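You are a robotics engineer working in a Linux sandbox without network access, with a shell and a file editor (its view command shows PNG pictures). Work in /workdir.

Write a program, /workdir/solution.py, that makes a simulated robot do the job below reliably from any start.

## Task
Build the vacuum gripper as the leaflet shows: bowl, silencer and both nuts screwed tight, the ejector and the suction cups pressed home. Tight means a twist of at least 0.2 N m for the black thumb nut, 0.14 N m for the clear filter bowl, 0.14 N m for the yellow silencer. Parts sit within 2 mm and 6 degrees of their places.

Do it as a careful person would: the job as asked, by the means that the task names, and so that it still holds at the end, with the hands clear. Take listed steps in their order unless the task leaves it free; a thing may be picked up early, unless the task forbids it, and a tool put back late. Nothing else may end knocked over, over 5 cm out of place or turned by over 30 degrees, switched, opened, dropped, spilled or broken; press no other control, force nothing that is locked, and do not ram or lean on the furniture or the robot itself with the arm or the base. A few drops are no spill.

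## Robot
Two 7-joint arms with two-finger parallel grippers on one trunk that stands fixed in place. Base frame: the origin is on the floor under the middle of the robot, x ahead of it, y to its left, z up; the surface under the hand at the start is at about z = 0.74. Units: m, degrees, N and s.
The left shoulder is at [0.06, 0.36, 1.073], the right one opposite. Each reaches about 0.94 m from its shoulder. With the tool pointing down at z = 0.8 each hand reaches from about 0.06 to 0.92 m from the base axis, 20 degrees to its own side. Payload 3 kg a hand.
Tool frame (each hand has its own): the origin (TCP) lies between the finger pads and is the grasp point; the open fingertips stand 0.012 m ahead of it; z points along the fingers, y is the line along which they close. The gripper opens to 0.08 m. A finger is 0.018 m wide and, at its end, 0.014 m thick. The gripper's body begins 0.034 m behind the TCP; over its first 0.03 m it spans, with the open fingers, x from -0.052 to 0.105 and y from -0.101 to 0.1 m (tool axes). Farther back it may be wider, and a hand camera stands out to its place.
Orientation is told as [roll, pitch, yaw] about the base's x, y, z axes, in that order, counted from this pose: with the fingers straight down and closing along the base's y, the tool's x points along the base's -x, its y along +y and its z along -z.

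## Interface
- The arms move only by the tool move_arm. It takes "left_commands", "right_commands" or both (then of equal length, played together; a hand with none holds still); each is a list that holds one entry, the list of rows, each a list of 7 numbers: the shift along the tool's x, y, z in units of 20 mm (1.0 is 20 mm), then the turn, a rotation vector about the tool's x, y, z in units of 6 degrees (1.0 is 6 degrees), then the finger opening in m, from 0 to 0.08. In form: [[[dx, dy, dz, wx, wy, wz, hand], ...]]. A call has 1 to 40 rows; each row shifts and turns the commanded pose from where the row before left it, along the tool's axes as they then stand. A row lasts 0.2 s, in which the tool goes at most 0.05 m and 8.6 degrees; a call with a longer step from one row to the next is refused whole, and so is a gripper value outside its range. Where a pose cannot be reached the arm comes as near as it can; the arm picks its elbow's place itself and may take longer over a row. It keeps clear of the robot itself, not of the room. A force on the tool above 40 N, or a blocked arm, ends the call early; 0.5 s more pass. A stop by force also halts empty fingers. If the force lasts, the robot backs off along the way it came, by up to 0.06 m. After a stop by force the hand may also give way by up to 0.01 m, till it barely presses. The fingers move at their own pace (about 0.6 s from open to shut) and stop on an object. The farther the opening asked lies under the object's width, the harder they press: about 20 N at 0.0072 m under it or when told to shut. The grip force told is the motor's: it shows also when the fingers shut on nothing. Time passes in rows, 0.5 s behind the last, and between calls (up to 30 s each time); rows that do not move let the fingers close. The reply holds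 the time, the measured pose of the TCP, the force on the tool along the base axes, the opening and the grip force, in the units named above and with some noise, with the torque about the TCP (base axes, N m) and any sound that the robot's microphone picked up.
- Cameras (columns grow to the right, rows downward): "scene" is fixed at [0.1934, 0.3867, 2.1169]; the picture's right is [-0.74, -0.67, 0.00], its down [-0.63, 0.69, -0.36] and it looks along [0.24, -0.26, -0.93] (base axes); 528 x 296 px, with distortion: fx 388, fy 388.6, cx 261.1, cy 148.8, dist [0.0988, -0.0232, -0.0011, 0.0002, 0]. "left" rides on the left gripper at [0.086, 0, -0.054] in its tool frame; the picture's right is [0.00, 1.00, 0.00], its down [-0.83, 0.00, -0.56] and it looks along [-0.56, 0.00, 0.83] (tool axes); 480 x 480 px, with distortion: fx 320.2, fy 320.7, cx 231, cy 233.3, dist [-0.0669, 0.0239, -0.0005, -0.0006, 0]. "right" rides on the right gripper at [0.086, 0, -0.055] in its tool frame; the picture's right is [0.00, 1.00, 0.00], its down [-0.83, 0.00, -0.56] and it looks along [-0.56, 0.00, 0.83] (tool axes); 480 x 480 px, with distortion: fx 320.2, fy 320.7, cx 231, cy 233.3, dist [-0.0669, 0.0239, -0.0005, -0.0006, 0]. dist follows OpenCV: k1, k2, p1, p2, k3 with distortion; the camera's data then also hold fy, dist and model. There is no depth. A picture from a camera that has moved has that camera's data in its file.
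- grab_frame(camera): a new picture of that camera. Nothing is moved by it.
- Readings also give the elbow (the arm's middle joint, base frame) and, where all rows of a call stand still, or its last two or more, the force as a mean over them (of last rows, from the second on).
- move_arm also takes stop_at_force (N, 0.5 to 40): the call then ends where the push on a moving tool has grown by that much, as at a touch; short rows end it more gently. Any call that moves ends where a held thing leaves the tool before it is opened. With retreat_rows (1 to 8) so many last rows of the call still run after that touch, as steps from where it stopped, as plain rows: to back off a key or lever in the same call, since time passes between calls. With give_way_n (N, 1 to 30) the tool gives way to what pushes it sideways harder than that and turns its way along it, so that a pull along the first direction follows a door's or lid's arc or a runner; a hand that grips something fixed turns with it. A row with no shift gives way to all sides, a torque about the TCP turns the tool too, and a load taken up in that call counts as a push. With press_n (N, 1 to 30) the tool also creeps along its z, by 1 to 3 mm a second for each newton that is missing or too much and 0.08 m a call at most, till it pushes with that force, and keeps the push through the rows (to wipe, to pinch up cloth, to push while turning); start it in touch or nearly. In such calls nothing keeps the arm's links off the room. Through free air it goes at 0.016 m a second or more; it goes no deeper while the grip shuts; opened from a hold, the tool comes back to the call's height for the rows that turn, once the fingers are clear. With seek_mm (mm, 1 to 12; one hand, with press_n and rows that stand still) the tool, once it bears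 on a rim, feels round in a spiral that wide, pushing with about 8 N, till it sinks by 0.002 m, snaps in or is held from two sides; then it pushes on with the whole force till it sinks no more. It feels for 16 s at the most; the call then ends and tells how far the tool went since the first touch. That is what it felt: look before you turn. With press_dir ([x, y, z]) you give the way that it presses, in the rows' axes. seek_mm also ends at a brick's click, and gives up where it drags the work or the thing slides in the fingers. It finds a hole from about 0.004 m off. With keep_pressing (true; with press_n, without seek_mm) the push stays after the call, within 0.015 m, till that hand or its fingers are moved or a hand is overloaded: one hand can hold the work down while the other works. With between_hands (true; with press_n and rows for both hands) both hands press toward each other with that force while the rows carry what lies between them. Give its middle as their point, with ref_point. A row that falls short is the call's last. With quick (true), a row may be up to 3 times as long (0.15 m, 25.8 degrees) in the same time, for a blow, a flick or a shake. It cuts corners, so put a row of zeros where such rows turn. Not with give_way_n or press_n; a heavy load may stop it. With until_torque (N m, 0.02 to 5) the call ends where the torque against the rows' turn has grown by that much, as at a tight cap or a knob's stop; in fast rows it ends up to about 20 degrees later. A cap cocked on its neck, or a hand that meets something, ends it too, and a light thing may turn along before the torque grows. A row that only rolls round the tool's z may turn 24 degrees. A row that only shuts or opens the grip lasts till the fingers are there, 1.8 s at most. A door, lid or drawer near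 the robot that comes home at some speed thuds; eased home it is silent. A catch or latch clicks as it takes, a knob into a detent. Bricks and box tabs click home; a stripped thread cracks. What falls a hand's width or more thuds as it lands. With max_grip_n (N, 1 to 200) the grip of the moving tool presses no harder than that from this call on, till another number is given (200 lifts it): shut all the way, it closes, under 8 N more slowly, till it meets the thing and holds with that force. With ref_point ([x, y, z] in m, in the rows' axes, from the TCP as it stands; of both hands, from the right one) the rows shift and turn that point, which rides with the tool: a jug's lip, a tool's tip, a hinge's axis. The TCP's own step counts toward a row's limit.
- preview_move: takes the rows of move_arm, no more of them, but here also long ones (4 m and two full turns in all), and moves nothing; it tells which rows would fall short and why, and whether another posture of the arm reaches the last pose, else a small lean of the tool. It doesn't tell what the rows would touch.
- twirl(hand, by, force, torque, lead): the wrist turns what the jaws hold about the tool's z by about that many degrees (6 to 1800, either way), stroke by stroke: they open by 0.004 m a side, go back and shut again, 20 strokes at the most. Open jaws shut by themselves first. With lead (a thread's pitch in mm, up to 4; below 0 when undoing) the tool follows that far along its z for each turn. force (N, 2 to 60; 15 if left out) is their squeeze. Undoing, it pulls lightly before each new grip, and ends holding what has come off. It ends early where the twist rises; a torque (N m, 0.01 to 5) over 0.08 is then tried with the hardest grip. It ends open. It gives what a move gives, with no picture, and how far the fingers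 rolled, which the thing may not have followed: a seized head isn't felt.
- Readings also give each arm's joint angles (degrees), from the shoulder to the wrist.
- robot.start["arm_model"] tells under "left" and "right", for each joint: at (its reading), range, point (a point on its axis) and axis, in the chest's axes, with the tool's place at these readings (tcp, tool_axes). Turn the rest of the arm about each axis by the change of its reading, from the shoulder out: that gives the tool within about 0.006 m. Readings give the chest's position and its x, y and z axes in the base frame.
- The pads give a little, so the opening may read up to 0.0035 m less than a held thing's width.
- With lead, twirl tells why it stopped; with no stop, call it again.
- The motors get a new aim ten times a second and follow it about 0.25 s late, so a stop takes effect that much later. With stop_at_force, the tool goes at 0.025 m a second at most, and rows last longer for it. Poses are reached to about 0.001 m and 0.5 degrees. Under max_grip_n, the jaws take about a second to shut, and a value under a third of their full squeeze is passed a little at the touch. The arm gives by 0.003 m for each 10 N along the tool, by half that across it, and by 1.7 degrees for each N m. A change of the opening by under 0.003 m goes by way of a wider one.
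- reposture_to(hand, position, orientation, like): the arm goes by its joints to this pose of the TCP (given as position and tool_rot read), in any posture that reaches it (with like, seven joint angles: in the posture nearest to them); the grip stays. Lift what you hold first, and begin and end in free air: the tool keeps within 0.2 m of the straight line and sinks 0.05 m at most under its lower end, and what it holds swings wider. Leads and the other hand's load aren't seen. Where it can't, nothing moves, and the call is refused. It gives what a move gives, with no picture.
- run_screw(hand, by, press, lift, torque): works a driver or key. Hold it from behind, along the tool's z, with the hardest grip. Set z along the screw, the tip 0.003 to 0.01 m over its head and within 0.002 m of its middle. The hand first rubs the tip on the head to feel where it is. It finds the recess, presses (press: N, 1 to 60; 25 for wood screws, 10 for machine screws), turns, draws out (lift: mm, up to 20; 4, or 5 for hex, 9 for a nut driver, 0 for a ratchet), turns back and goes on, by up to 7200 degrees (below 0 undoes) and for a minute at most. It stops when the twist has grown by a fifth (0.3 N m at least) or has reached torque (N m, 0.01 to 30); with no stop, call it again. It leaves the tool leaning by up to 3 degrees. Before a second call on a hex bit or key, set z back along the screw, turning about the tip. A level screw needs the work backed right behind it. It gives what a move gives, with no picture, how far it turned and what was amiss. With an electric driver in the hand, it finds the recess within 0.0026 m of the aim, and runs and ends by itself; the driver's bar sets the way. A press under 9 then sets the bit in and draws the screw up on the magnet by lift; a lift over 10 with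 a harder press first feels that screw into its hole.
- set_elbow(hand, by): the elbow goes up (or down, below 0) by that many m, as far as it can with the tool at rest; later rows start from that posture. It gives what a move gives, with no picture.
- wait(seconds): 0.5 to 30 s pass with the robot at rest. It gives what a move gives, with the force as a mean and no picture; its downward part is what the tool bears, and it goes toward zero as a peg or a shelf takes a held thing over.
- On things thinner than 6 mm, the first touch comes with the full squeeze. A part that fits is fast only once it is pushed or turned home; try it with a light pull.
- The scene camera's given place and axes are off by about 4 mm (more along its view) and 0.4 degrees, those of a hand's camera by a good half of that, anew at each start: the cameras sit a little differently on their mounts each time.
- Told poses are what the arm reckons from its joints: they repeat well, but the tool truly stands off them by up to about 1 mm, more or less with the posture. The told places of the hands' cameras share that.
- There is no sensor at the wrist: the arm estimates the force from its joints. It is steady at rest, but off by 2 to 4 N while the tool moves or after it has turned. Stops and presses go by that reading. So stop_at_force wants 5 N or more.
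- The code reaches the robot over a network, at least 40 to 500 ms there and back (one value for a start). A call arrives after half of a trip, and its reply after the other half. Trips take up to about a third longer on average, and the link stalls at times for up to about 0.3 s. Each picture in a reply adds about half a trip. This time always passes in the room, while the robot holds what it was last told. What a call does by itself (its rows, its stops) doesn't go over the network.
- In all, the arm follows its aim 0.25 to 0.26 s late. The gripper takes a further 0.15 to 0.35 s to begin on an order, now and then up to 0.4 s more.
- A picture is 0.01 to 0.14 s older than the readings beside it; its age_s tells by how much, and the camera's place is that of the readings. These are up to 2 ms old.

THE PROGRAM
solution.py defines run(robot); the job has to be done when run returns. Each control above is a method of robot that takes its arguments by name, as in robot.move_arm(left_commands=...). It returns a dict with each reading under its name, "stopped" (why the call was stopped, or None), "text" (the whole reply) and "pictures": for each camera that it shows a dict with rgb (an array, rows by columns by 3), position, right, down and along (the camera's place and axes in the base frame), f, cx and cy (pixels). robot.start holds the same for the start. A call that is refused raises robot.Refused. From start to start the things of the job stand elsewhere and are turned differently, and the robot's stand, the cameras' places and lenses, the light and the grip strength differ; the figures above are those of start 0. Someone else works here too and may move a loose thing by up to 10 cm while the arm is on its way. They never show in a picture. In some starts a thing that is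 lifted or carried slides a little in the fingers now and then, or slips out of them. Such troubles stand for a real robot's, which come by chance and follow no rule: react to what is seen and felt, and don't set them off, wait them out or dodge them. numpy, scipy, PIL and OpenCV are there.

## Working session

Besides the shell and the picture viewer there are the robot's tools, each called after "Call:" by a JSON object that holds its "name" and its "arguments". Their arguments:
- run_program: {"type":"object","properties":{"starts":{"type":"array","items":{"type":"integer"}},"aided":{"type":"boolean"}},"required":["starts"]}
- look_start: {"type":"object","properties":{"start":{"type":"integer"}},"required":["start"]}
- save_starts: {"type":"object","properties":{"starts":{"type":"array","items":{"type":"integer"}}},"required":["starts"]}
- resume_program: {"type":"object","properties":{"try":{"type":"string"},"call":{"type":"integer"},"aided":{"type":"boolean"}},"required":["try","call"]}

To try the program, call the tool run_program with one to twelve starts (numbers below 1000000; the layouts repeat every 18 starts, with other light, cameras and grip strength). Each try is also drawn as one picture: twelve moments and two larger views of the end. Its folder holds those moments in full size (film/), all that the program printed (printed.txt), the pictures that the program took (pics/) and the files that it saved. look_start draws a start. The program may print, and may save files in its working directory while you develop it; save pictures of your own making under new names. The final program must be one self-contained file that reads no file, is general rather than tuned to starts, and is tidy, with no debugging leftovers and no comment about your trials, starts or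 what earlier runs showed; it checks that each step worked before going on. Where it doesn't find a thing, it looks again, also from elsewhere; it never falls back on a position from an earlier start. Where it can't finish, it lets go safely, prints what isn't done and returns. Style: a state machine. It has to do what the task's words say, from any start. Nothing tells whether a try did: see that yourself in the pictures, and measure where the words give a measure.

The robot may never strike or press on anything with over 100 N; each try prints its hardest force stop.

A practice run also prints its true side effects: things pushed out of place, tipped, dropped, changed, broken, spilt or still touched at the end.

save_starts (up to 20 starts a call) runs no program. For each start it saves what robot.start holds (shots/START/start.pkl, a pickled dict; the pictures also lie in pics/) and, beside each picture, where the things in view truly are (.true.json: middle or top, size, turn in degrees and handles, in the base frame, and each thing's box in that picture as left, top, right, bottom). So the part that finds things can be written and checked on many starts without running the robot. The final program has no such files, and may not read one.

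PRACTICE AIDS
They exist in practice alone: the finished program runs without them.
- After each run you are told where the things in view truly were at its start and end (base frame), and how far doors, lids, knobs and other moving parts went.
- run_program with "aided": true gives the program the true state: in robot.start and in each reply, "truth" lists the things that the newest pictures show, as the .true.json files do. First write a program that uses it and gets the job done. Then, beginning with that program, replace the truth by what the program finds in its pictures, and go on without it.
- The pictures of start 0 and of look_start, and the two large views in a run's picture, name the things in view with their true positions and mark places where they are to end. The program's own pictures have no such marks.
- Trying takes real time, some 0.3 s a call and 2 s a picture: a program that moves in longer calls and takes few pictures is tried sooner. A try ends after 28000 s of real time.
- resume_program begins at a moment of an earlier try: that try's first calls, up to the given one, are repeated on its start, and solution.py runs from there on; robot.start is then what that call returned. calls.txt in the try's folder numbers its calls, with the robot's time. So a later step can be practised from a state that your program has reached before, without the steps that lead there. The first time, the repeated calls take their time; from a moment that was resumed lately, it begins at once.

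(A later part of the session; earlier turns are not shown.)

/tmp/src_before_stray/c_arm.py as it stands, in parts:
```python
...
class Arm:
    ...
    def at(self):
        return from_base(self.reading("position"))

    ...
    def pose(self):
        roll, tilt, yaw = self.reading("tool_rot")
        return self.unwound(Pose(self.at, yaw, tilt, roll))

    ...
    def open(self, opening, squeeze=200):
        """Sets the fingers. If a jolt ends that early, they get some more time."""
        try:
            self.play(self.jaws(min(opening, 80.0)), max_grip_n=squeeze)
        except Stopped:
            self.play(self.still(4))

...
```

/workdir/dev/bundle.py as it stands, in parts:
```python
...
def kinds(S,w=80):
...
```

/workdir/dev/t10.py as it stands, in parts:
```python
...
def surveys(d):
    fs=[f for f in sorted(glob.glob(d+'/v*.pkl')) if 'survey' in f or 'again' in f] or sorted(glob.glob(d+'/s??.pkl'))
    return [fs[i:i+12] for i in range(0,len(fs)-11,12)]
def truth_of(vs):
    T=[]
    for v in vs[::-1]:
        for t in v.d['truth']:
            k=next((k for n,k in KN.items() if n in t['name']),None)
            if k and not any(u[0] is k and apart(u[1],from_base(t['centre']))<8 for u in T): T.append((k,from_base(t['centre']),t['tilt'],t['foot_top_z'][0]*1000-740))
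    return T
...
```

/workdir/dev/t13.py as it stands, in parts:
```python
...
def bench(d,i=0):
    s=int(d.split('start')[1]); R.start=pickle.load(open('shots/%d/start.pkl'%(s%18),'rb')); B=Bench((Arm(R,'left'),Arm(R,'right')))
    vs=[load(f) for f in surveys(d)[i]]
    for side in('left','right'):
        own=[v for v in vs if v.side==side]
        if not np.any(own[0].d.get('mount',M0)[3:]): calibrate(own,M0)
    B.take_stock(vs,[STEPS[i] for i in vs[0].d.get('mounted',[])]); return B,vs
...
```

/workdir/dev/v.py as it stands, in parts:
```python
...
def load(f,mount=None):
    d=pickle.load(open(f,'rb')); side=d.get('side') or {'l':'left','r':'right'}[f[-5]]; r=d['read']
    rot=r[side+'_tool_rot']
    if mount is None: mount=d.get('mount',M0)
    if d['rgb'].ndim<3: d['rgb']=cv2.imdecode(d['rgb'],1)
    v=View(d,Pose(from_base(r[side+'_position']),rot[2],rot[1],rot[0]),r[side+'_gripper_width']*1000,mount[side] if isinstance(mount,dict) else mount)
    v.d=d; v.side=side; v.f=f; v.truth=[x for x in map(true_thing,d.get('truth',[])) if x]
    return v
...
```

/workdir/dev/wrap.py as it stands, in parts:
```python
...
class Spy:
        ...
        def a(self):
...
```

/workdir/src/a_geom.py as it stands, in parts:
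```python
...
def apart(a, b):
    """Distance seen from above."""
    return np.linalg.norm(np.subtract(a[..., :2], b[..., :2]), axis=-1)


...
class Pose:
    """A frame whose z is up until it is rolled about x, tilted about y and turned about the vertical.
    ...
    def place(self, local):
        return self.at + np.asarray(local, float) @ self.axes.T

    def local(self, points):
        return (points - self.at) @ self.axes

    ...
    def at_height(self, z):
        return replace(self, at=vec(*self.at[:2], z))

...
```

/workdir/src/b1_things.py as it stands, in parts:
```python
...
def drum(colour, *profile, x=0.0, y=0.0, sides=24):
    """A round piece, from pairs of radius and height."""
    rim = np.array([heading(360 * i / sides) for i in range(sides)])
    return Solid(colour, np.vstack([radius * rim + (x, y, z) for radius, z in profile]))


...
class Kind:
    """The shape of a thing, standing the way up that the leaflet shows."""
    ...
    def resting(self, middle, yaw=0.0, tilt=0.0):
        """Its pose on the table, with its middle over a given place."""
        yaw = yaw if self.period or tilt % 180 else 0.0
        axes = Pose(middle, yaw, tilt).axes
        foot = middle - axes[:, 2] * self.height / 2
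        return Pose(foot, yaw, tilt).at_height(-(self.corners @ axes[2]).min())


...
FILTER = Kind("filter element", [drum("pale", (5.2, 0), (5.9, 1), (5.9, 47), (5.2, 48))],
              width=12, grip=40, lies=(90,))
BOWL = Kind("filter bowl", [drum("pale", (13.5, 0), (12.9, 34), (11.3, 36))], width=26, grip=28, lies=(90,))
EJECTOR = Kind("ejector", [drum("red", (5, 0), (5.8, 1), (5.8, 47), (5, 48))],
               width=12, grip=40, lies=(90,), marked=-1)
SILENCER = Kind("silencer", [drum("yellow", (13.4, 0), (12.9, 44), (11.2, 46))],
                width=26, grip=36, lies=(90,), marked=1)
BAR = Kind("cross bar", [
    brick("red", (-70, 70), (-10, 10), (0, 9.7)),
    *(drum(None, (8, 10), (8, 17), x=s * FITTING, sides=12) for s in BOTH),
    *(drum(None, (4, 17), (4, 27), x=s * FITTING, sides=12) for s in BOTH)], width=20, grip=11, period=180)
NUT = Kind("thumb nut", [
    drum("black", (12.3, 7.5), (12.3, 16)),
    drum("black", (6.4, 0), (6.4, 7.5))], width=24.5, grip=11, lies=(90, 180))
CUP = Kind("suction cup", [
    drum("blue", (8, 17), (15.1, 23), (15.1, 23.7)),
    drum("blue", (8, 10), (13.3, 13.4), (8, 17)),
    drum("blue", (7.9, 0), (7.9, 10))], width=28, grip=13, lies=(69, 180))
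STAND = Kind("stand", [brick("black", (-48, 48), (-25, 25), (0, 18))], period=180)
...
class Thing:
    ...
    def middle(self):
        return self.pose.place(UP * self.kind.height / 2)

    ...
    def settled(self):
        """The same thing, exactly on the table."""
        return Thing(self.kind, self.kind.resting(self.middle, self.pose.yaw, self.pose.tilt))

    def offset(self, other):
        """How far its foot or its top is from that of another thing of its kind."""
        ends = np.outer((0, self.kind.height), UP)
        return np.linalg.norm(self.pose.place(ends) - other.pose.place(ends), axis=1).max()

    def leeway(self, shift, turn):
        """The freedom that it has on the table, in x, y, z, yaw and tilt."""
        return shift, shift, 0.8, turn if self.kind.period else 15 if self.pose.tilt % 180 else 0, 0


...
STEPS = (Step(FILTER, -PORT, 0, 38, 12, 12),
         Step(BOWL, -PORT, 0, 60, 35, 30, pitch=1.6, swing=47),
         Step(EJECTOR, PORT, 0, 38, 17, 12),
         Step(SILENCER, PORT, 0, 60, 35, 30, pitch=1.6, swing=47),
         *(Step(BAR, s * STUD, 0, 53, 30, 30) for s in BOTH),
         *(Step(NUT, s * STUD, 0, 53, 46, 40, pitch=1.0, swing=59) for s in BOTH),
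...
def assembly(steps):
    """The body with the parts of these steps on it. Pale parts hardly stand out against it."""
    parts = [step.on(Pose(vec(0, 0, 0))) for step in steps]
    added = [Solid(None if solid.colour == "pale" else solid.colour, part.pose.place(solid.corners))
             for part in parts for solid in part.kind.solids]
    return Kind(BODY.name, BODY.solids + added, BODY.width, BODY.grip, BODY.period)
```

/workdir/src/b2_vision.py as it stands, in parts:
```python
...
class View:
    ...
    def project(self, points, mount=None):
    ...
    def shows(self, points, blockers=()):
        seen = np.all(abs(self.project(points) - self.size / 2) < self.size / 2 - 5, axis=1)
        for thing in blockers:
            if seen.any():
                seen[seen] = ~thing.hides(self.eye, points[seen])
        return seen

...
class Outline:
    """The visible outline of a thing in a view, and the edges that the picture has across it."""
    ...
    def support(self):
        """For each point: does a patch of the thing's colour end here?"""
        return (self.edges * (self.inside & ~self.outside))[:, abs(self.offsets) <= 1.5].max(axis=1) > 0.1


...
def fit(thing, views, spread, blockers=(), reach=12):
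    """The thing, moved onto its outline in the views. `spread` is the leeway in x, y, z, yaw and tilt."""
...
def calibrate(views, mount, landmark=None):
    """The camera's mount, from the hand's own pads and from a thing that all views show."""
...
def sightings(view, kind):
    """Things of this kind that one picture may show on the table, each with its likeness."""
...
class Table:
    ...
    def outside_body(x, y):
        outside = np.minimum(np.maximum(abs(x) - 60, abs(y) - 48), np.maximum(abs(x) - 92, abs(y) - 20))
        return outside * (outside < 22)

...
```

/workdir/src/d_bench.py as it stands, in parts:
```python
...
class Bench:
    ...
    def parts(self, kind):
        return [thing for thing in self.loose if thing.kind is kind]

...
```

Call:
{"name": "run_program", "arguments": {"starts": [81,83,85,79], "aided": true}}

```text
start 81: the program ran to its end; ended at 1791 s after 851 calls; force stops 0; side effects: none; picture: runs/028_start81/film.png
truly, at the start (base frame, m): silver gripper body middle [0.599, 0.138, 0.766], turned -117.0 degrees; red cross bar middle [0.517, 0.448, 0.753], turned 45.0 degrees; red cross bar middle [0.77, 0.407, 0.753], turned -12.0 degrees; white filter element middle [0.755, 0.055, 0.764], turned 168.0 degrees; black thumb nut middle [0.635, 0.469, 0.748], turned -17.0 degrees; black thumb nut middle [0.661, 0.302, 0.748], turned -72.0 degrees; blue suction cup middle [0.435, -0.227, 0.752], turned -32.0 degrees; blue suction cup middle [0.377, -0.081, 0.752], turned -76.0 degrees; blue suction cup middle [0.58, -0.188, 0.752], turned -52.0 degrees; blue suction cup middle [0.658, -0.041, 0.752], turned 24.0 degrees; clear filter bowl middle [0.721, 0.236, 0.758], turned -25.0 degrees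; yellow silencer middle [0.742, -0.209, 0.763], turned 143.0 degrees; black cartridge stand middle [0.555, -0.06, 0.749], turned -90.0 degrees; leaflet middle [0.892, 0.052, 0.873], turned -88.0 degrees
truly, at the end (base frame, m): silver gripper body middle [0.303, 0.224, 0.766], turned -43.0 degrees; red cross bar middle [0.517, 0.449, 0.753], turned 44.0 degrees; red cross bar middle [0.77, 0.407, 0.753], turned -12.0 degrees; white filter element middle [0.755, 0.055, 0.764], turned 168.0 degrees; black thumb nut middle [0.865, 0.266, 0.752], turned 162.0 degrees; black thumb nut middle [0.359, 0.173, 0.783], turned 5.0 degrees; blue suction cup middle [0.435, -0.227, 0.752], turned -32.0 degrees; blue suction cup middle [0.377, -0.081, 0.752], turned -76.0 degrees; blue suction cup middle [0.58, -0.188, 0.752], turned -52.0 degrees; blue suction cup middle [0.658, -0.041, 0.752], turned 24.0 degrees; clear filter bowl middle [0.721, 0.236, 0.758], turned -25.0 degrees; yellow silencer middle [0.742, -0.209, 0.763], turned 143.0 degrees

start 83: the program ran to its end; ended at 1480 s after 777 calls; force stops 0; side effects: none; picture: runs/028_start83/film.png
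truly, at the start (base frame, m): silver gripper body middle [0.599, 0.109, 0.766], turned -82.0 degrees; red cross bar middle [0.533, 0.301, 0.753], turned -52.0 degrees; red cross bar middle [0.414, 0.147, 0.753], turned 45.0 degrees; black thumb nut middle [0.671, 0.359, 0.748], turned -37.0 degrees; black thumb nut middle [0.701, 0.508, 0.748], turned -77.0 degrees; blue suction cup middle [0.358, -0.144, 0.752], turned 88.0 degrees; blue suction cup middle [0.51, -0.249, 0.752], turned -138.0 degrees; blue suction cup middle [0.698, -0.077, 0.752], turned -81.0 degrees; blue suction cup middle [0.452, -0.056, 0.752], turned 109.0 degrees; red ejector cartridge middle [0.739, -0.064, 0.764], turned -179.0 degrees; clear filter bowl middle [0.648, -0.146, 0.758], turned -59.0 degrees; yellow silencer middle [0.499, -0.132, 0.763], turned 100.0 degrees; black cartridge stand middle [0.555, -0.06, 0.749], turned -90.0 degrees; leaflet middle [0.908, 0.142, 0.873], turned -88.0 degrees
truly, at the end (base frame, m): silver gripper body middle [0.585, 0.206, 0.766], turned 4.0 degrees; red cross bar middle [0.533, 0.301, 0.753], turned -52.0 degrees; red cross bar middle [0.414, 0.147, 0.753], turned 45.0 degrees; black thumb nut middle [0.917, 0.499, 0.753], turned -154.0 degrees; black thumb nut middle [0.657, 0.251, 0.748], turned -155.0 degrees; blue suction cup middle [0.358, -0.144, 0.752], turned 88.0 degrees; blue suction cup middle [0.51, -0.249, 0.752], turned -138.0 degrees; blue suction cup middle [0.698, -0.077, 0.752], turned -81.0 degrees; blue suction cup middle [0.452, -0.056, 0.752], turned 109.0 degrees; clear filter bowl middle [0.648, -0.146, 0.758], turned -59.0 degrees; yellow silencer middle [0.499, -0.132, 0.763], turned 100.0 degrees

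start 85: the program ran to its end; ended at 1336 s after 738 calls; force stops 1, the hardest at 40 N; side effects: none; picture: runs/028_start85/film.png
truly, at the start (base frame, m): silver gripper body middle [0.554, 0.174, 0.766], turned -150.0 degrees; red cross bar middle [0.416, 0.335, 0.753], turned -89.0 degrees; red cross bar middle [0.684, 0.459, 0.753], turned 21.0 degrees; white filter element middle [0.598, -0.155, 0.764], turned -84.0 degrees; black thumb nut middle [0.751, 0.171, 0.748], turned 132.0 degrees; black thumb nut middle [0.685, 0.309, 0.748], turned -14.0 degrees; blue suction cup middle [0.749, 0.008, 0.752], turned -94.0 degrees; blue suction cup middle [0.413, 0.083, 0.752], turned -108.0 degrees; blue suction cup middle [0.6, -0.236, 0.752], turned 127.0 degrees; blue suction cup middle [0.775, -0.172, 0.752], turned 103.0 degrees; red ejector cartridge middle [0.65, -0.037, 0.764], turned -5.0 degrees; clear filter bowl middle [0.673, 0.012, 0.758], turned -70.0 degrees; yellow silencer middle [0.544, -0.161, 0.763], turned 87.0 degrees; black cartridge stand middle [0.555, -0.06, 0.749], turned -90.0 degrees; leaflet middle [0.896, 0.111, 0.873], turned -94.0 degrees
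truly, at the end (base frame, m): silver gripper body middle [0.433, -0.043, 0.766], turned -107.0 degrees; red cross bar middle [0.416, 0.335, 0.753], turned -89.0 degrees; red cross bar middle [0.684, 0.459, 0.753], turned 22.0 degrees; white filter element middle [0.598, -0.155, 0.764], turned -84.0 degrees; black thumb nut middle [0.411, -0.115, 0.783], turned 60.0 degrees; blue suction cup middle [0.749, 0.008, 0.752], turned -94.0 degrees; blue suction cup middle [0.6, -0.236, 0.752], turned 127.0 degrees; blue suction cup middle [0.775, -0.172, 0.752], turned 103.0 degrees; red ejector cartridge middle [0.65, -0.037, 0.764], turned -5.0 degrees; clear filter bowl middle [0.673, 0.012, 0.758], turned -70.0 degrees; yellow silencer middle [0.544, -0.161, 0.763], turned 87.0 degrees

start 79: the program ran to its end; ended at 874 s after 459 calls; force stops 0; side effects: grip nut on the floor; picture: runs/028_start79/film.png
truly, at the start (base frame, m): silver gripper body middle [0.635, 0.188, 0.766], turned -98.0 degrees; red cross bar middle [0.449, 0.382, 0.753], turned -101.0 degrees; red cross bar middle [0.745, 0.447, 0.753], turned 39.0 degrees; white filter element middle [0.535, 0.302, 0.764], turned 48.0 degrees; black thumb nut middle [0.618, 0.399, 0.748], turned 54.0 degrees; black thumb nut middle [0.552, 0.444, 0.748], turned -167.0 degrees; blue suction cup middle [0.525, 0.161, 0.752], turned -47.0 degrees; blue suction cup middle [0.813, 0.155, 0.752], turned -160.0 degrees; blue suction cup middle [0.799, -0.031, 0.752], turned 91.0 degrees; blue suction cup middle [0.628, -0.069, 0.752], turned -92.0 degrees; red ejector cartridge middle [0.716, 0.323, 0.764], turned 28.0 degrees; clear filter bowl middle [0.502, 0.258, 0.758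], turned -44.0 degrees; yellow silencer middle [0.789, 0.213, 0.763], turned 73.0 degrees; black cartridge stand middle [0.605, -0.01, 0.749], turned -90.0 degrees
truly, at the end (base frame, m): silver gripper body middle [0.544, -0.14, 0.766], turned -155.0 degrees; red cross bar middle [0.449, 0.382, 0.753], turned -101.0 degrees; red cross bar middle [0.745, 0.447, 0.753], turned 39.0 degrees; white filter element middle [0.535, 0.302, 0.764], turned 48.0 degrees; black thumb nut middle [0.613, -0.109, 0.794], turned 144.0 degrees; blue suction cup middle [0.525, 0.161, 0.752], turned -47.0 degrees; blue suction cup middle [0.813, 0.155, 0.752], turned -160.0 degrees; blue suction cup middle [0.799, -0.031, 0.752], turned 91.0 degrees; blue suction cup middle [0.628, -0.069, 0.752], turned -92.0 degrees; red ejector cartridge middle [0.716, 0.323, 0.764], turned 28.0 degrees; clear filter bowl middle [0.502, 0.258, 0.758], turned -44.0 degrees; yellow silencer middle [0.789, 0.213, 0.763], turned 73.0 degrees
```

```bash
cd /workdir; python dev/ev.py runs/028* | grep -v slides | sed 's/FELL thumb nut (array//g; s/| [0-9]* nut fetch: DROPPED on purpose//g' | cut -c1-2600
```

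```text
79 w0 | 53 nut ([638., 487.,   8.]), 180, -71.0)  | 94 nut ([638., 487.,   8.]), 180, -71.0)  | 135 nut ([496., 597.,   8.]), 180, -107.0)  | 179 nut ([560.,  77.,  13.]), 90, 73.0)  | 226 nut LUMP w39.9 | 227 nut UP^90 | 271 nut UP^0 | 298 nut fetch: there is no room or no reach for next move | 330 nut fetch: there is no room or no reach for next move | 360 nut fetch: there is no room or no reach for next move | 391 nut fetch: there is no room or no reach for next move | 423 nut fetch: there is no room or no reach for next move | 424 nut SKIPPED thumb nut | 428 elem Not done: filter element, filter bowl, ejector, silencer, cross bar, cross 
81 w3 | 52 nut ([865., 266.,  12.]), 90, 162.0)  | 100 nut LUMP w40.1 | 101 nut UP^90 | 137 nut LUMP w40.0 | 138 nut UP^0 | 171 nut ([865., 266.,  12.]), 90, 162.0)  | 221 nut UP^0 | 226 nut ([427., 385.,   8.]), 180, -112.0)  | 268 nut ([424., 361.,   8.]), 180, -113.0)  | 311 nut fetch: thumb nut is not in fingers | 355 nut aim: there is no room or no reach for next move | 398 nut aim: there is no room or no reach for next move | 440 nut aim: there is no room or no reach for next move | 440 nut SKIPPED thumb nut | 475 nut ([378., 514.,   8.]), 180, -88.0)  | 515 nut ([234., 477.,   8.]), 180, -88.0)  | 557 nut fetch: there is no room or no reach for next move | 596 nut UP^90 | 609 nut UP^0 | 614 nut ([492., 435.,   8.]), 0, 122.0)  | 656 nut ([392., 333.,   8.]), 180, 167.0)  | 709 nut wig 53,53,53 | 719 nut check: thumb nut is not on work | 755 nut fetch: there is no room or no reach for next move | 785 nut fetch: there is no room or no reach for next move | 817 nut fetch: there is no room or no reach for next move | 817 nut SKIPPED thumb nut | 820 elem Not done: filter element, filter bowl, ejector, silencer, cross bar, cross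 
83 w3 | 53 nut ([701., 508.,   8.]), 0, -77.0)  | 101 nut LUMP w40.0 | 101 nut UP^0 | 132 nut fetch: row 25 (row 25: arm is stretched; short by 0.013 m and 0.0 degrees) | 164 nut fetch: row 25 (row 25: arm is stretched; short by 0.016 m and 0.0 degrees) | 197 nut fetch: row 26 (row 26: arm is stretched; short by 0.014 m and 0.0 degrees) | 229 nut ([653., 472.,   8.]), 180, -85.0)  | 270 nut fetch: row 25 (row 25: arm is stretched; short by 0.017 m and 0.0 degrees) | 303 nut fetch: row 26 (row 26: arm is stretched; short by 0.013 m and 0.0 degrees) | 335 nut fetch: row 25 (row 25: arm is stretched; short by 0.014 m and 0.0 degrees) | 366 nut fetch: row 25 (row 25: arm is stretched; short by 0.016 m and 0.0 degrees) | 369 nut SKIPPED thumb nut | 408 nut UP^0 | 413 nut fetch: thumb nut is not where it was | 447 nut ([673., 383.,   8.]), 180, -51.0)  | 488 nut ([563., 394.,   8.]), 0, 138.0)  | 530 nut ([598., 411.,  10.]), 45, 146.0)  | 571 nut ([601., 407.,  13.]), 73, 161.0)  | 612 nut fetch: thumb nut does not keep still | 663 nut wig 53,53,53 | 672 nut check: thumb nut is not on work | 708 nut fetch: row 25 (row 25: arm is stretched; short by 0.015 m and 0.0 degrees) | 740 nut fetch: row 25 (row 25: arm is stretched; short by 0.016 m and 0.0 degrees) | 743 nut SKIPPED thumb nut | 747 elem Not done: filter element, filter bowl, ejector, silencer, cross bar, cross 
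85 w4 | 52 nut ([764., 361.,   8.]), 180, 93.0)  | 94 nut ([675., 336.,   8.]), 180, 92.0)  | 136 nut ([642., 451.,   8.]), 180, 88.0)  | 178 nut ([488., 419.,   8.]), 180, 100.0)  | 252 nut UP^0 | 267 nut UP^90 | 282 nut UP^90 | 295 nut UP^180 | 295 nut set_aside: 7 (left): held thing left tool | 336 nut UP^45 | 351 nut UP^0 | 356 nut ([540., 165.,  54.]), 0, 88.0)  | 410 nut UP^0 | 415 nut ([605., 261.,   8.]), 180, 91.0)  | 459 nut ([565., 373.,   8.]), 180, 91.0)  | 501 nut ([496., 328.,  13.]), 149, 56.0)  | 558 nut The thumb nut is not home yet | 572 nut wig 49,48,48 | 582 nut check: thumb nut is not on work | 623 nut LUMP w40.0 | 624 nut UP^179 | 663 nut LUMP w39.9 | 664 nut UP^179 | 664 nut set_aside: 7 (right): held thing left tool | 700 nut fetch: there is no room or no reach for next move | 702 nut SKIPPED thumb nut | 706 elem Not done: filter element, filter bowl, ejector, silencer, cross bar, cross 
```

```bash
cd /workdir && cat > dev/t20.py <<'EOF'
# candidates of find with multi-view features -> pickle
exec(open('dev/t13.py').read().split("if __name__=='__main__'")[0])
def sil(view,thing):
    m=np.zeros((480,480),np.uint8)
    for s in thing.kind.solids:
        if s.colour: cv2.fillConvexPoly(m,cv2.convexHull(np.int32((view.project(thing.pose.place(s.corners))*16).round())),1,shift=4)
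    return m
def feats(thing,views,known):
    out=[]
    for v in views:
        o=Outline(v,thing,2,known); m=sil(v,thing); near=cv2.dilate(m,np.ones((11,11)))>0; c=v.masks[thing.kind.colour]&near; m=m>0
        e=o.edges*(o.inside&~o.outside)>0.1
        fine=(e*np.exp(-0.5*(o.offsets/0.8)**2)).max(axis=1).sum() if len(e) else 0
        out.append((o.support.sum() if len(e) else 0,fine,len(o.points),(c&m).sum(),m.sum(),(c|m).sum()))
    return np.array(out,float)
rows=[]
for d in sys.argv[2:]:
    B0=None
    for i,fs in enumerate(surveys(d)):
        if i==0:
            B0,vs=bench(d,0); B=B0; kinds=[FILTER,BOWL,EJECTOR,SILENCER,BAR,NUT,CUP]
        else:
            vs=[load(f) for f in fs]; k=STEPS[min(11,vs[0].d['step'])].kind; kinds=[k]
            w=vs[0].d['work']; B.work=Thing(assembly([STEPS[j] for j in vs[0].d['mounted']]),Pose(*w))
        T=truth_of(vs); known=[B.work,*B.parts(STAND),B.table.leaflet]
        key=(kinds[0].name,[tuple((c/5).round()) for k,c,t,f in T if k is kinds[0]])
        if i and key==last: continue
        last=key
        for kind in kinds:
            seen=sorted(((s,t) for v in vs for s,t in sightings(v,kind) if s>0.45 and v.shows(t.middle[None],known)[0]),key=lambda p:-p[0]); cands=[]
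            for s,t in seen:
                if all(t.offset(o)>4 for o in cands):
                    cands.append(t); sh=[v for v in vs if v.shows(t.middle[None],[*known,v.fingers])[0]]
                    if not sh or B.table.outside_body(*B.work.pose.local(t.middle)[:2])<0: continue
                    f=fit(t,sh,t.leeway(4,8),known,reach=6)
                    tr=min(((apart(c,f.middle),tt,ft,c) for k,c,tt,ft in T if k is kind),key=lambda x:x[0],default=(999,0,0,None))
                    rows.append(dict(f=fs[0],kind=kind.name,s=s,mid=f.middle,tilt=f.pose.tilt,yaw=f.pose.yaw,dz=f.pose.at[2]-f.settled().pose.at[2],tr=tr,F=feats(f,sh,known)))
    pickle.dump(rows,open(sys.argv[1],'wb'))
EOF
(timeout 570 python dev/t20.py /tmp/a.pkl runs/028* runs/025_start8* &  timeout 570 python dev/t20.py /tmp/b.pkl runs/027* ; wait) 2>&1 | tail; ls -la /tmp/a.pkl /tmp/b.pkl
```

```text
-rw-r--r-- 1 agent agent 687541 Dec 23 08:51 /tmp/a.pkl
-rw-r--r-- 1 agent agent 621588 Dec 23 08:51 /tmp/b.pkl
```

```bash
cd /workdir && cat > dev/t21.py <<'EOF'
import pickle,numpy as np,collections
np.set_printoptions(suppress=True,precision=2,linewidth=200)
R=pickle.load(open('/tmp/a.pkl','rb'))+pickle.load(open('/tmp/b.pkl','rb'))
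for r in R:
    F=r['F']; S=F.sum(0); r['n']=len(F); r['L']=S[0]/(S[2]+8*len(F)); r['fine']=S[1]/(S[2]+8*len(F)); r['cov']=S[3]/max(1,S[4]); r['iou']=S[3]/max(1,S[5])
    d,t,ft,c=r['tr']; r['cls']='ghost' if d>14 or (ft>4) else 'ok' if abs(t-r['tilt'])<12 and d<5 else 'wrong'
for k in sorted({r['kind'] for r in R}):
    for cls in('ok','wrong','ghost'):
        X=[r for r in R if r['kind']==k and r['cls']==cls]
        if cls=='ok':
            g=collections.defaultdict(list)
            for r in X: g[r['f'],tuple(r['tr'][3])].append(r)
            X=[max(v,key=lambda r:r['L']) for v in g.values()]
        if X: print('%-14s %-5s %4d'%(k,cls,len(X)),*['%s %s'%(m,np.percentile([r[m] for r in X],(0,5,50) if cls=='ok' else (50,95,100))) for m in('L','cov','iou','n')])
for k in('thumb nut','suction cup','silencer','ejector','filter bowl','filter element'):
    g=collections.defaultdict(list)
    for r in R:
        if r['kind']==k and r['cls']!='ghost': g[r['f'],tuple(r['tr'][3])].append(r)
    for name,fn in dict(s=lambda r:r['s'],L=lambda r:r['L'],fine=lambda r:r['fine'],iou=lambda r:r['iou'],both=lambda r:r['iou']+r['L'],both2=lambda r:r['iou']+r['fine']).items():
        C=collections.Counter((int(round(v[0]['tr'][1]/45)*45),int(max(v,key=fn)['tilt'])) for v in g.values()); print(k,name,sorted(C.items()))
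EOF
python dev/t21.py
```

```text
cross bar      ok      58 L [0.7  0.8  0.87] cov [0.8  0.82 0.88] iou [0.8  0.82 0.87] n [2. 2. 4.]
cross bar      wrong    7 L [0.83 0.87 0.87] cov [0.87 0.89 0.89] iou [0.83 0.87 0.87] n [2. 4. 4.]
cross bar      ghost   18 L [0.66 0.84 0.88] cov [0.78 0.86 0.87] iou [0.76 0.84 0.86] n [4. 6. 6.]
ejector        ok      22 L [0.59 0.69 0.78] cov [0.83 0.84 0.87] iou [0.79 0.79 0.85] n [2.   3.05 6.  ]
ejector        wrong   18 L [0.22 0.62 0.63] cov [0.36 0.79 0.79] iou [0.32 0.69 0.7 ] n [6. 8. 8.]
ejector        ghost  104 L [0.26 0.45 0.49] cov [0.37 0.9  0.98] iou [0.32 0.57 0.61] n [6. 8. 8.]
filter bowl    ok      20 L [0.66 0.71 0.82] cov [0.92 0.92 0.97] iou [0.83 0.84 0.92] n [4.  4.  5.5]
filter bowl    wrong   95 L [0.35 0.44 0.48] cov [0.75 0.79 0.81] iou [0.65 0.73 0.74] n [6. 7. 8.]
filter bowl    ghost    2 L [0.34 0.57 0.59] cov [0.58 0.95 1.  ] iou [0.5  0.81 0.85] n [3.  4.8 5. ]
filter element ok      23 L [0.47 0.54 0.68] cov [0.59 0.7  0.83] iou [0.57 0.59 0.79] n [4. 4. 5.]
filter element wrong   18 L [0.2  0.47 0.63] cov [0.36 0.73 0.8 ] iou [0.31 0.62 0.74] n [6.   7.15 8.  ]
filter element ghost   79 L [0.22 0.33 0.52] cov [0.34 0.93 0.99] iou [0.27 0.52 0.68] n [7. 8. 9.]
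silencer       ok      31 L [0.72 0.77 0.84] cov [0.87 0.88 0.92] iou [0.84 0.85 0.92] n [3.  3.5 5. ]
silencer       wrong  132 L [0.32 0.42 0.82] cov [0.64 0.75 0.87] iou [0.58 0.65 0.85] n [6. 8. 8.]
silencer       ghost    2 L [0.26 0.3  0.3 ] cov [0.62 0.65 0.65] iou [0.53 0.56 0.57] n [7.5  7.95 8.  ]
suction cup    ok     120 L [0.56 0.71 0.82] cov [0.81 0.84 0.92] iou [0.77 0.84 0.91] n [2. 2. 5.]
suction cup    wrong  974 L [0.37 0.6  0.75] cov [0.79 0.88 0.92] iou [0.67 0.8  0.87] n [5. 8. 9.]
suction cup    ghost    5 L [0.18 0.3  0.32] cov [0.6  0.76 0.78] iou [0.47 0.64 0.65] n [8. 8. 8.]
thumb nut      ok     117 L [0.47 0.58 0.73] cov [0.59 0.72 0.9 ] iou [0.54 0.65 0.83] n [1. 1. 5.]
thumb nut      wrong  670 L [0.56 0.75 0.81] cov [0.9  0.94 0.96] iou [0.75 0.88 0.94] n [5. 7. 8.]
thumb nut      ghost   71 L [0.3  0.76 0.8 ] cov [0.41 0.88 0.93] iou [0.37 0.84 0.92] n [4. 7. 9.]
thumb nut s [((0, 0), 60), ((0, 90), 5), ((0, 180), 2), ((45, 0), 1), ((45, 90), 1), ((90, 0), 2), ((90, 90), 30), ((90, 180), 3), ((135, 90), 1), ((180, 0), 14), ((180, 90), 2), ((180, 180), 2)]
thumb nut L [((0, 0), 42), ((0, 180), 25), ((45, 0), 2), ((90, 0), 4), ((90, 90), 31), ((135, 0), 1), ((180, 0), 1), ((180, 180), 17)]
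thumb nut fine [((0, 0), 61), ((0, 180), 6), ((45, 0), 2), ((90, 0), 2), ((90, 90), 33), ((135, 0), 1), ((180, 0), 1), ((180, 180), 17)]
thumb nut iou [((0, 0), 2), ((0, 180), 65), ((45, 180), 2), ((90, 0), 3), ((90, 90), 26), ((90, 180), 6), ((135, 180), 1), ((180, 180), 18)]
thumb nut both [((0, 0), 14), ((0, 180), 53), ((45, 0), 2), ((90, 0), 3), ((90, 90), 28), ((90, 180), 4), ((135, 0), 1), ((180, 180), 18)]
thumb nut both2 [((0, 0), 54), ((0, 180), 13), ((45, 0), 2), ((90, 0), 4), ((90, 90), 29), ((90, 180), 2), ((135, 0), 1), ((180, 0), 1), ((180, 180), 17)]
suction cup s [((0, 0), 97), ((0, 69), 1), ((0, 180), 15), ((90, 69), 8)]
suction cup L [((0, 0), 113), ((90, 69), 8)]
suction cup fine [((0, 0), 113), ((90, 69), 8)]
suction cup iou [((0, 0), 112), ((0, 69), 1), ((90, 69), 8)]
suction cup both [((0, 0), 113), ((90, 69), 8)]
suction cup both2 [((0, 0), 113), ((90, 69), 8)]
silencer s [((0, 0), 23), ((0, 90), 2), ((90, 90), 6), ((180, 0), 3), ((180, 90), 1)]
silencer L [((0, 0), 25), ((90, 90), 6), ((180, 0), 4)]
silencer fine [((0, 0), 25), ((90, 90), 6), ((180, 0), 4)]
silencer iou [((0, 0), 25), ((90, 90), 6), ((180, 0), 4)]
silencer both [((0, 0), 25), ((90, 90), 6), ((180, 0), 4)]
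silencer both2 [((0, 0), 25), ((90, 90), 6), ((180, 0), 4)]
ejector s [((0, 0), 20), ((90, 90), 3)]
ejector L [((0, 0), 20), ((90, 90), 3)]
ejector fine [((0, 0), 20), ((90, 90), 3)]
ejector iou [((0, 0), 20), ((90, 90), 3)]
ejector both [((0, 0), 20), ((90, 90), 3)]
ejector both2 [((0, 0), 20), ((90, 90), 3)]
filter bowl s [((0, 0), 16), ((0, 90), 4)]
filter bowl L [((0, 0), 20)]
filter bowl fine [((0, 0), 20)]
filter bowl iou [((0, 0), 20)]
filter bowl both [((0, 0), 20)]
filter bowl both2 [((0, 0), 20)]
filter element s [((0, 0), 24)]
filter element L [((0, 0), 24)]
filter element fine [((0, 0), 24)]
filter element iou [((0, 0), 24)]
filter element both [((0, 0), 24)]
filter element both2 [((0, 0), 24)]
```

```bash
cd /workdir && cat > dev/t22.py <<'EOF'
# nut model variants: upright or upside down from the survey views
exec(open('dev/t20.py').read().split("rows=[]")[0])
R_=pickle.load(open('/tmp/a.pkl','rb'))+pickle.load(open('/tmp/b.pkl','rb'))
cases={}
for r in R_:
    d,t,ft,c=r['tr']
    if r['kind']=='thumb nut' and d<10 and ft<4 and (t<5 or t>175): cases.setdefault(r['f'],{})[tuple(c)]=t
out=[]
for f,cs in list(cases.items())[int(sys.argv[1])::2]:
    d=os.path.dirname(f); fs=next(s for s in surveys(d) if s[0]==f); vs=[load(x) for x in fs]; first=not np.any(vs[0].d['mount'][3:])
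    if first:
        for side in('left','right'): calibrate([v for v in vs if v.side==side],M0)
    for c,t in cs.items():
        c=np.array(c); sh=[v for v in vs if v.shows(c[None],[v.fingers])[0]]
        for v in sh: v.d={}
        crops=[]
        out.append((f,c,t,first,sh))
pickle.dump([(f,c,t,first,[(v.f,np.r_[v.eye],v.axes) for v in sh]) for f,c,t,first,sh in out],open('/tmp/n%s.pkl'%sys.argv[1],'wb'))
for f,c,t,first,sh in out:
    o='%s ^%3d %s n%d'%(f[5:23],t,'F' if first else ' ',len(sh))
    for low in (7.5,6):
        K=Kind('thumb nut',[drum('black',(12.3,low),(12.3,16)),drum('black',(6.4,0),(6.4,low))],24.5,11,lies=(90,180)); o+=' |'
        for tilt in(0,180):
            th=Thing(K,K.resting(c,0,tilt)); th=fit(th,sh,(4,4,0.3,0,0),reach=6); S=feats(th,sh,[]).sum(0); o+=' L%.2f f%.2f'%(S[0]/(S[2]+8*len(sh)),S[1]/(S[2]+8*len(sh)))
        th=fit(Thing(K,K.resting(c).at_height(-3)),sh,(4,4,8,0,0),reach=6); o+=' z%5.1f'%th.pose.at[2]
    print(o)
EOF
(python dev/t22.py 0 > /tmp/0.txt & python dev/t22.py 1 > /tmp/1.txt; wait); cat /tmp/0.txt /tmp/1.txt | sort -k2,3 -s | awk 'NR%2==0 || /\^1/' 
```

```text
028_start79/v0004_ ^  0 F n3 | L0.66 f0.40 L0.69 f0.44 z -3.7 | L0.66 f0.40 L0.68 f0.47 z -3.3
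028_start81/v0004_ ^  0 F n4 | L0.75 f0.63 L0.61 f0.39 z -1.6 | L0.75 f0.63 L0.68 f0.39 z -1.3
028_start83/v0423_ ^  0   n5 | L0.75 f0.58 L0.71 f0.48 z -2.2 | L0.75 f0.54 L0.73 f0.50 z -1.8
028_start85/v0004_ ^  0 F n6 | L0.73 f0.64 L0.60 f0.34 z -0.9 | L0.75 f0.62 L0.63 f0.37 z -0.9
028_start85/v0112_ ^  0   n7 | L0.67 f0.42 L0.68 f0.44 z -3.7 | L0.71 f0.43 L0.72 f0.47 z -3.5
025_start82/v0004_ ^  0 F n7 | L0.70 f0.51 L0.58 f0.40 z -2.3 | L0.71 f0.49 L0.63 f0.45 z -2.1
025_start83/v0004_ ^  0 F n5 | L0.57 f0.37 L0.55 f0.36 z -3.1 | L0.55 f0.36 L0.57 f0.39 z -2.9
025_start84/v0341_ ^  0   n6 | L0.73 f0.58 L0.66 f0.42 z -2.7 | L0.73 f0.56 L0.72 f0.49 z -2.4
025_start86/v0004_ ^  0 F n6 | L0.72 f0.63 L0.59 f0.37 z -1.2 | L0.73 f0.62 L0.61 f0.36 z -0.9
025_start89/v0004_ ^  0 F n2 | L0.73 f0.53 L0.61 f0.50 z -2.9 | L0.74 f0.56 L0.72 f0.50 z -2.5
027_start101/v0004 ^  0 F n5 | L0.72 f0.51 L0.63 f0.43 z -2.0 | L0.72 f0.53 L0.65 f0.43 z -1.9
027_start103/v0004 ^  0 F n6 | L0.74 f0.61 L0.59 f0.35 z -1.5 | L0.75 f0.61 L0.65 f0.39 z -1.2
027_start103/v0581 ^  0   n6 | L0.75 f0.65 L0.61 f0.41 z -1.0 | L0.75 f0.63 L0.64 f0.45 z -0.9
027_start103/v0731 ^  0   n7 | L0.72 f0.63 L0.62 f0.42 z -1.2 | L0.73 f0.63 L0.65 f0.44 z -0.8
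027_start96/v0004_ ^  0 F n6 | L0.64 f0.49 L0.62 f0.41 z -3.8 | L0.64 f0.49 L0.70 f0.48 z -3.3
027_start96/v0691_ ^  0   n5 | L0.73 f0.63 L0.59 f0.42 z -1.4 | L0.73 f0.63 L0.62 f0.41 z -0.9
028_start79/v0071_ ^  0   n5 | L0.73 f0.48 L0.56 f0.32 z -1.6 | L0.71 f0.47 L0.62 f0.36 z -1.4
028_start81/v0632_ ^  0   n3 | L0.64 f0.52 L0.54 f0.33 z -1.4 | L0.63 f0.52 L0.56 f0.37 z -0.9
028_start83/v0004_ ^  0 F n4 | L0.68 f0.42 L0.70 f0.47 z -4.0 | L0.72 f0.46 L0.72 f0.48 z -3.6
028_start85/v0070_ ^  0   n6 | L0.72 f0.43 L0.72 f0.48 z -3.9 | L0.71 f0.44 L0.73 f0.49 z -3.5
025_start82/v0388_ ^  0   n6 | L0.73 f0.59 L0.64 f0.40 z -1.8 | L0.73 f0.58 L0.67 f0.41 z -1.6
025_start84/v0004_ ^  0 F n5 | L0.69 f0.52 L0.62 f0.39 z -2.0 | L0.72 f0.53 L0.63 f0.39 z -1.7
025_start85/v0004_ ^  0 F n6 | L0.69 f0.58 L0.68 f0.46 z -2.8 | L0.72 f0.53 L0.70 f0.50 z -2.7
025_start87/v0004_ ^  0 F n4 | L0.72 f0.53 L0.72 f0.47 z -3.4 | L0.73 f0.54 L0.75 f0.56 z -3.1
025_start88/v0004_ ^  0 F n2 | L0.80 f0.68 L0.59 f0.49 z -1.4 | L0.79 f0.66 L0.60 f0.43 z -1.2
027_start100/v0004 ^  0 F n3 | L0.52 f0.42 L0.52 f0.34 z -2.8 | L0.56 f0.40 L0.55 f0.43 z -2.5
027_start102/v0004 ^  0 F n5 | L0.71 f0.58 L0.62 f0.38 z -1.6 | L0.70 f0.58 L0.65 f0.39 z -1.5
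027_start103/v0529 ^  0   n7 | L0.74 f0.65 L0.67 f0.42 z -1.1 | L0.74 f0.63 L0.67 f0.42 z -0.9
027_start103/v0693 ^  0   n6 | L0.75 f0.65 L0.64 f0.44 z -1.4 | L0.76 f0.64 L0.69 f0.46 z -1.1
027_start104/v0004 ^  0 F n5 | L0.72 f0.53 L0.63 f0.39 z -2.2 | L0.70 f0.51 L0.65 f0.40 z -1.8
027_start96/v0619_ ^  0   n7 | L0.75 f0.65 L0.64 f0.43 z -1.3 | L0.74 f0.61 L0.67 f0.47 z -1.1
027_start98/v0004_ ^  0 F n3 | L0.69 f0.58 L0.62 f0.35 z -1.4 | L0.71 f0.58 L0.70 f0.40 z -1.1
027_start99/v0004_ ^  0 F n6 | L0.74 f0.55 L0.58 f0.34 z -1.5 | L0.74 f0.55 L0.59 f0.37 z -1.2
028_start81/v0563_ ^180   n1 | L0.76 f0.72 L0.76 f0.70 z -1.7 | L0.76 f0.73 L0.76 f0.72 z -1.9
028_start81/v0324_ ^180   n2 | L0.51 f0.41 L0.80 f0.75 z -7.1 | L0.54 f0.41 L0.81 f0.73 z -6.7
028_start81/v0674_ ^180   n2 | L0.52 f0.43 L0.81 f0.76 z -6.6 | L0.55 f0.40 L0.81 f0.75 z -6.2
028_start79/v0155_ ^180   n2 | L0.65 f0.43 L0.76 f0.67 z -6.8 | L0.75 f0.44 L0.76 f0.69 z -5.9
028_start81/v0287_ ^180   n2 | L0.57 f0.45 L0.80 f0.75 z -6.7 | L0.58 f0.41 L0.80 f0.74 z -6.2
028_start81/v0491_ ^180   n2 | L0.60 f0.51 L0.77 f0.72 z -7.8 | L0.68 f0.44 L0.77 f0.72 z -7.0
028_start81/v0244_ ^180   n3 | L0.51 f0.40 L0.80 f0.76 z -7.6 | L0.56 f0.39 L0.80 f0.72 z -7.2
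028_start85/v0196_ ^180   n3 | L0.53 f0.38 L0.80 f0.73 z -7.8 | L0.57 f0.40 L0.79 f0.67 z -7.1
028_start79/v0112_ ^180   n4 | L0.57 f0.37 L0.79 f0.66 z -6.4 | L0.60 f0.38 L0.79 f0.61 z -6.0
028_start85/v0435_ ^180   n4 | L0.49 f0.33 L0.79 f0.70 z -7.8 | L0.57 f0.37 L0.79 f0.67 z -7.4
028_start79/v0071_ ^180   n4 | L0.44 f0.24 L0.78 f0.61 z -7.6 | L0.50 f0.29 L0.80 f0.60 z -7.1
028_start83/v0246_ ^180   n4 | L0.44 f0.33 L0.79 f0.68 z -7.5 | L0.53 f0.35 L0.78 f0.62 z -6.6
028_start85/v0154_ ^180   n4 | L0.48 f0.29 L0.80 f0.66 z -7.2 | L0.48 f0.29 L0.80 f0.65 z -6.7
028_start85/v0302_ ^180   n4 | L0.47 f0.31 L0.79 f0.70 z -6.8 | L0.53 f0.36 L0.79 f0.65 z -6.4
028_start83/v0464_ ^180   n5 | L0.43 f0.24 L0.79 f0.67 z -7.4 | L0.45 f0.25 L0.81 f0.60 z -6.9
028_start85/v0070_ ^180   n5 | L0.47 f0.30 L0.78 f0.64 z -7.8 | L0.51 f0.30 L0.78 f0.60 z -7.1
028_start85/v0477_ ^180   n5 | L0.49 f0.30 L0.79 f0.68 z -7.1 | L0.49 f0.30 L0.79 f0.65 z -6.6
028_start85/v0112_ ^180   n6 | L0.51 f0.27 L0.79 f0.68 z -7.1 | L0.52 f0.29 L0.79 f0.64 z -6.8
```

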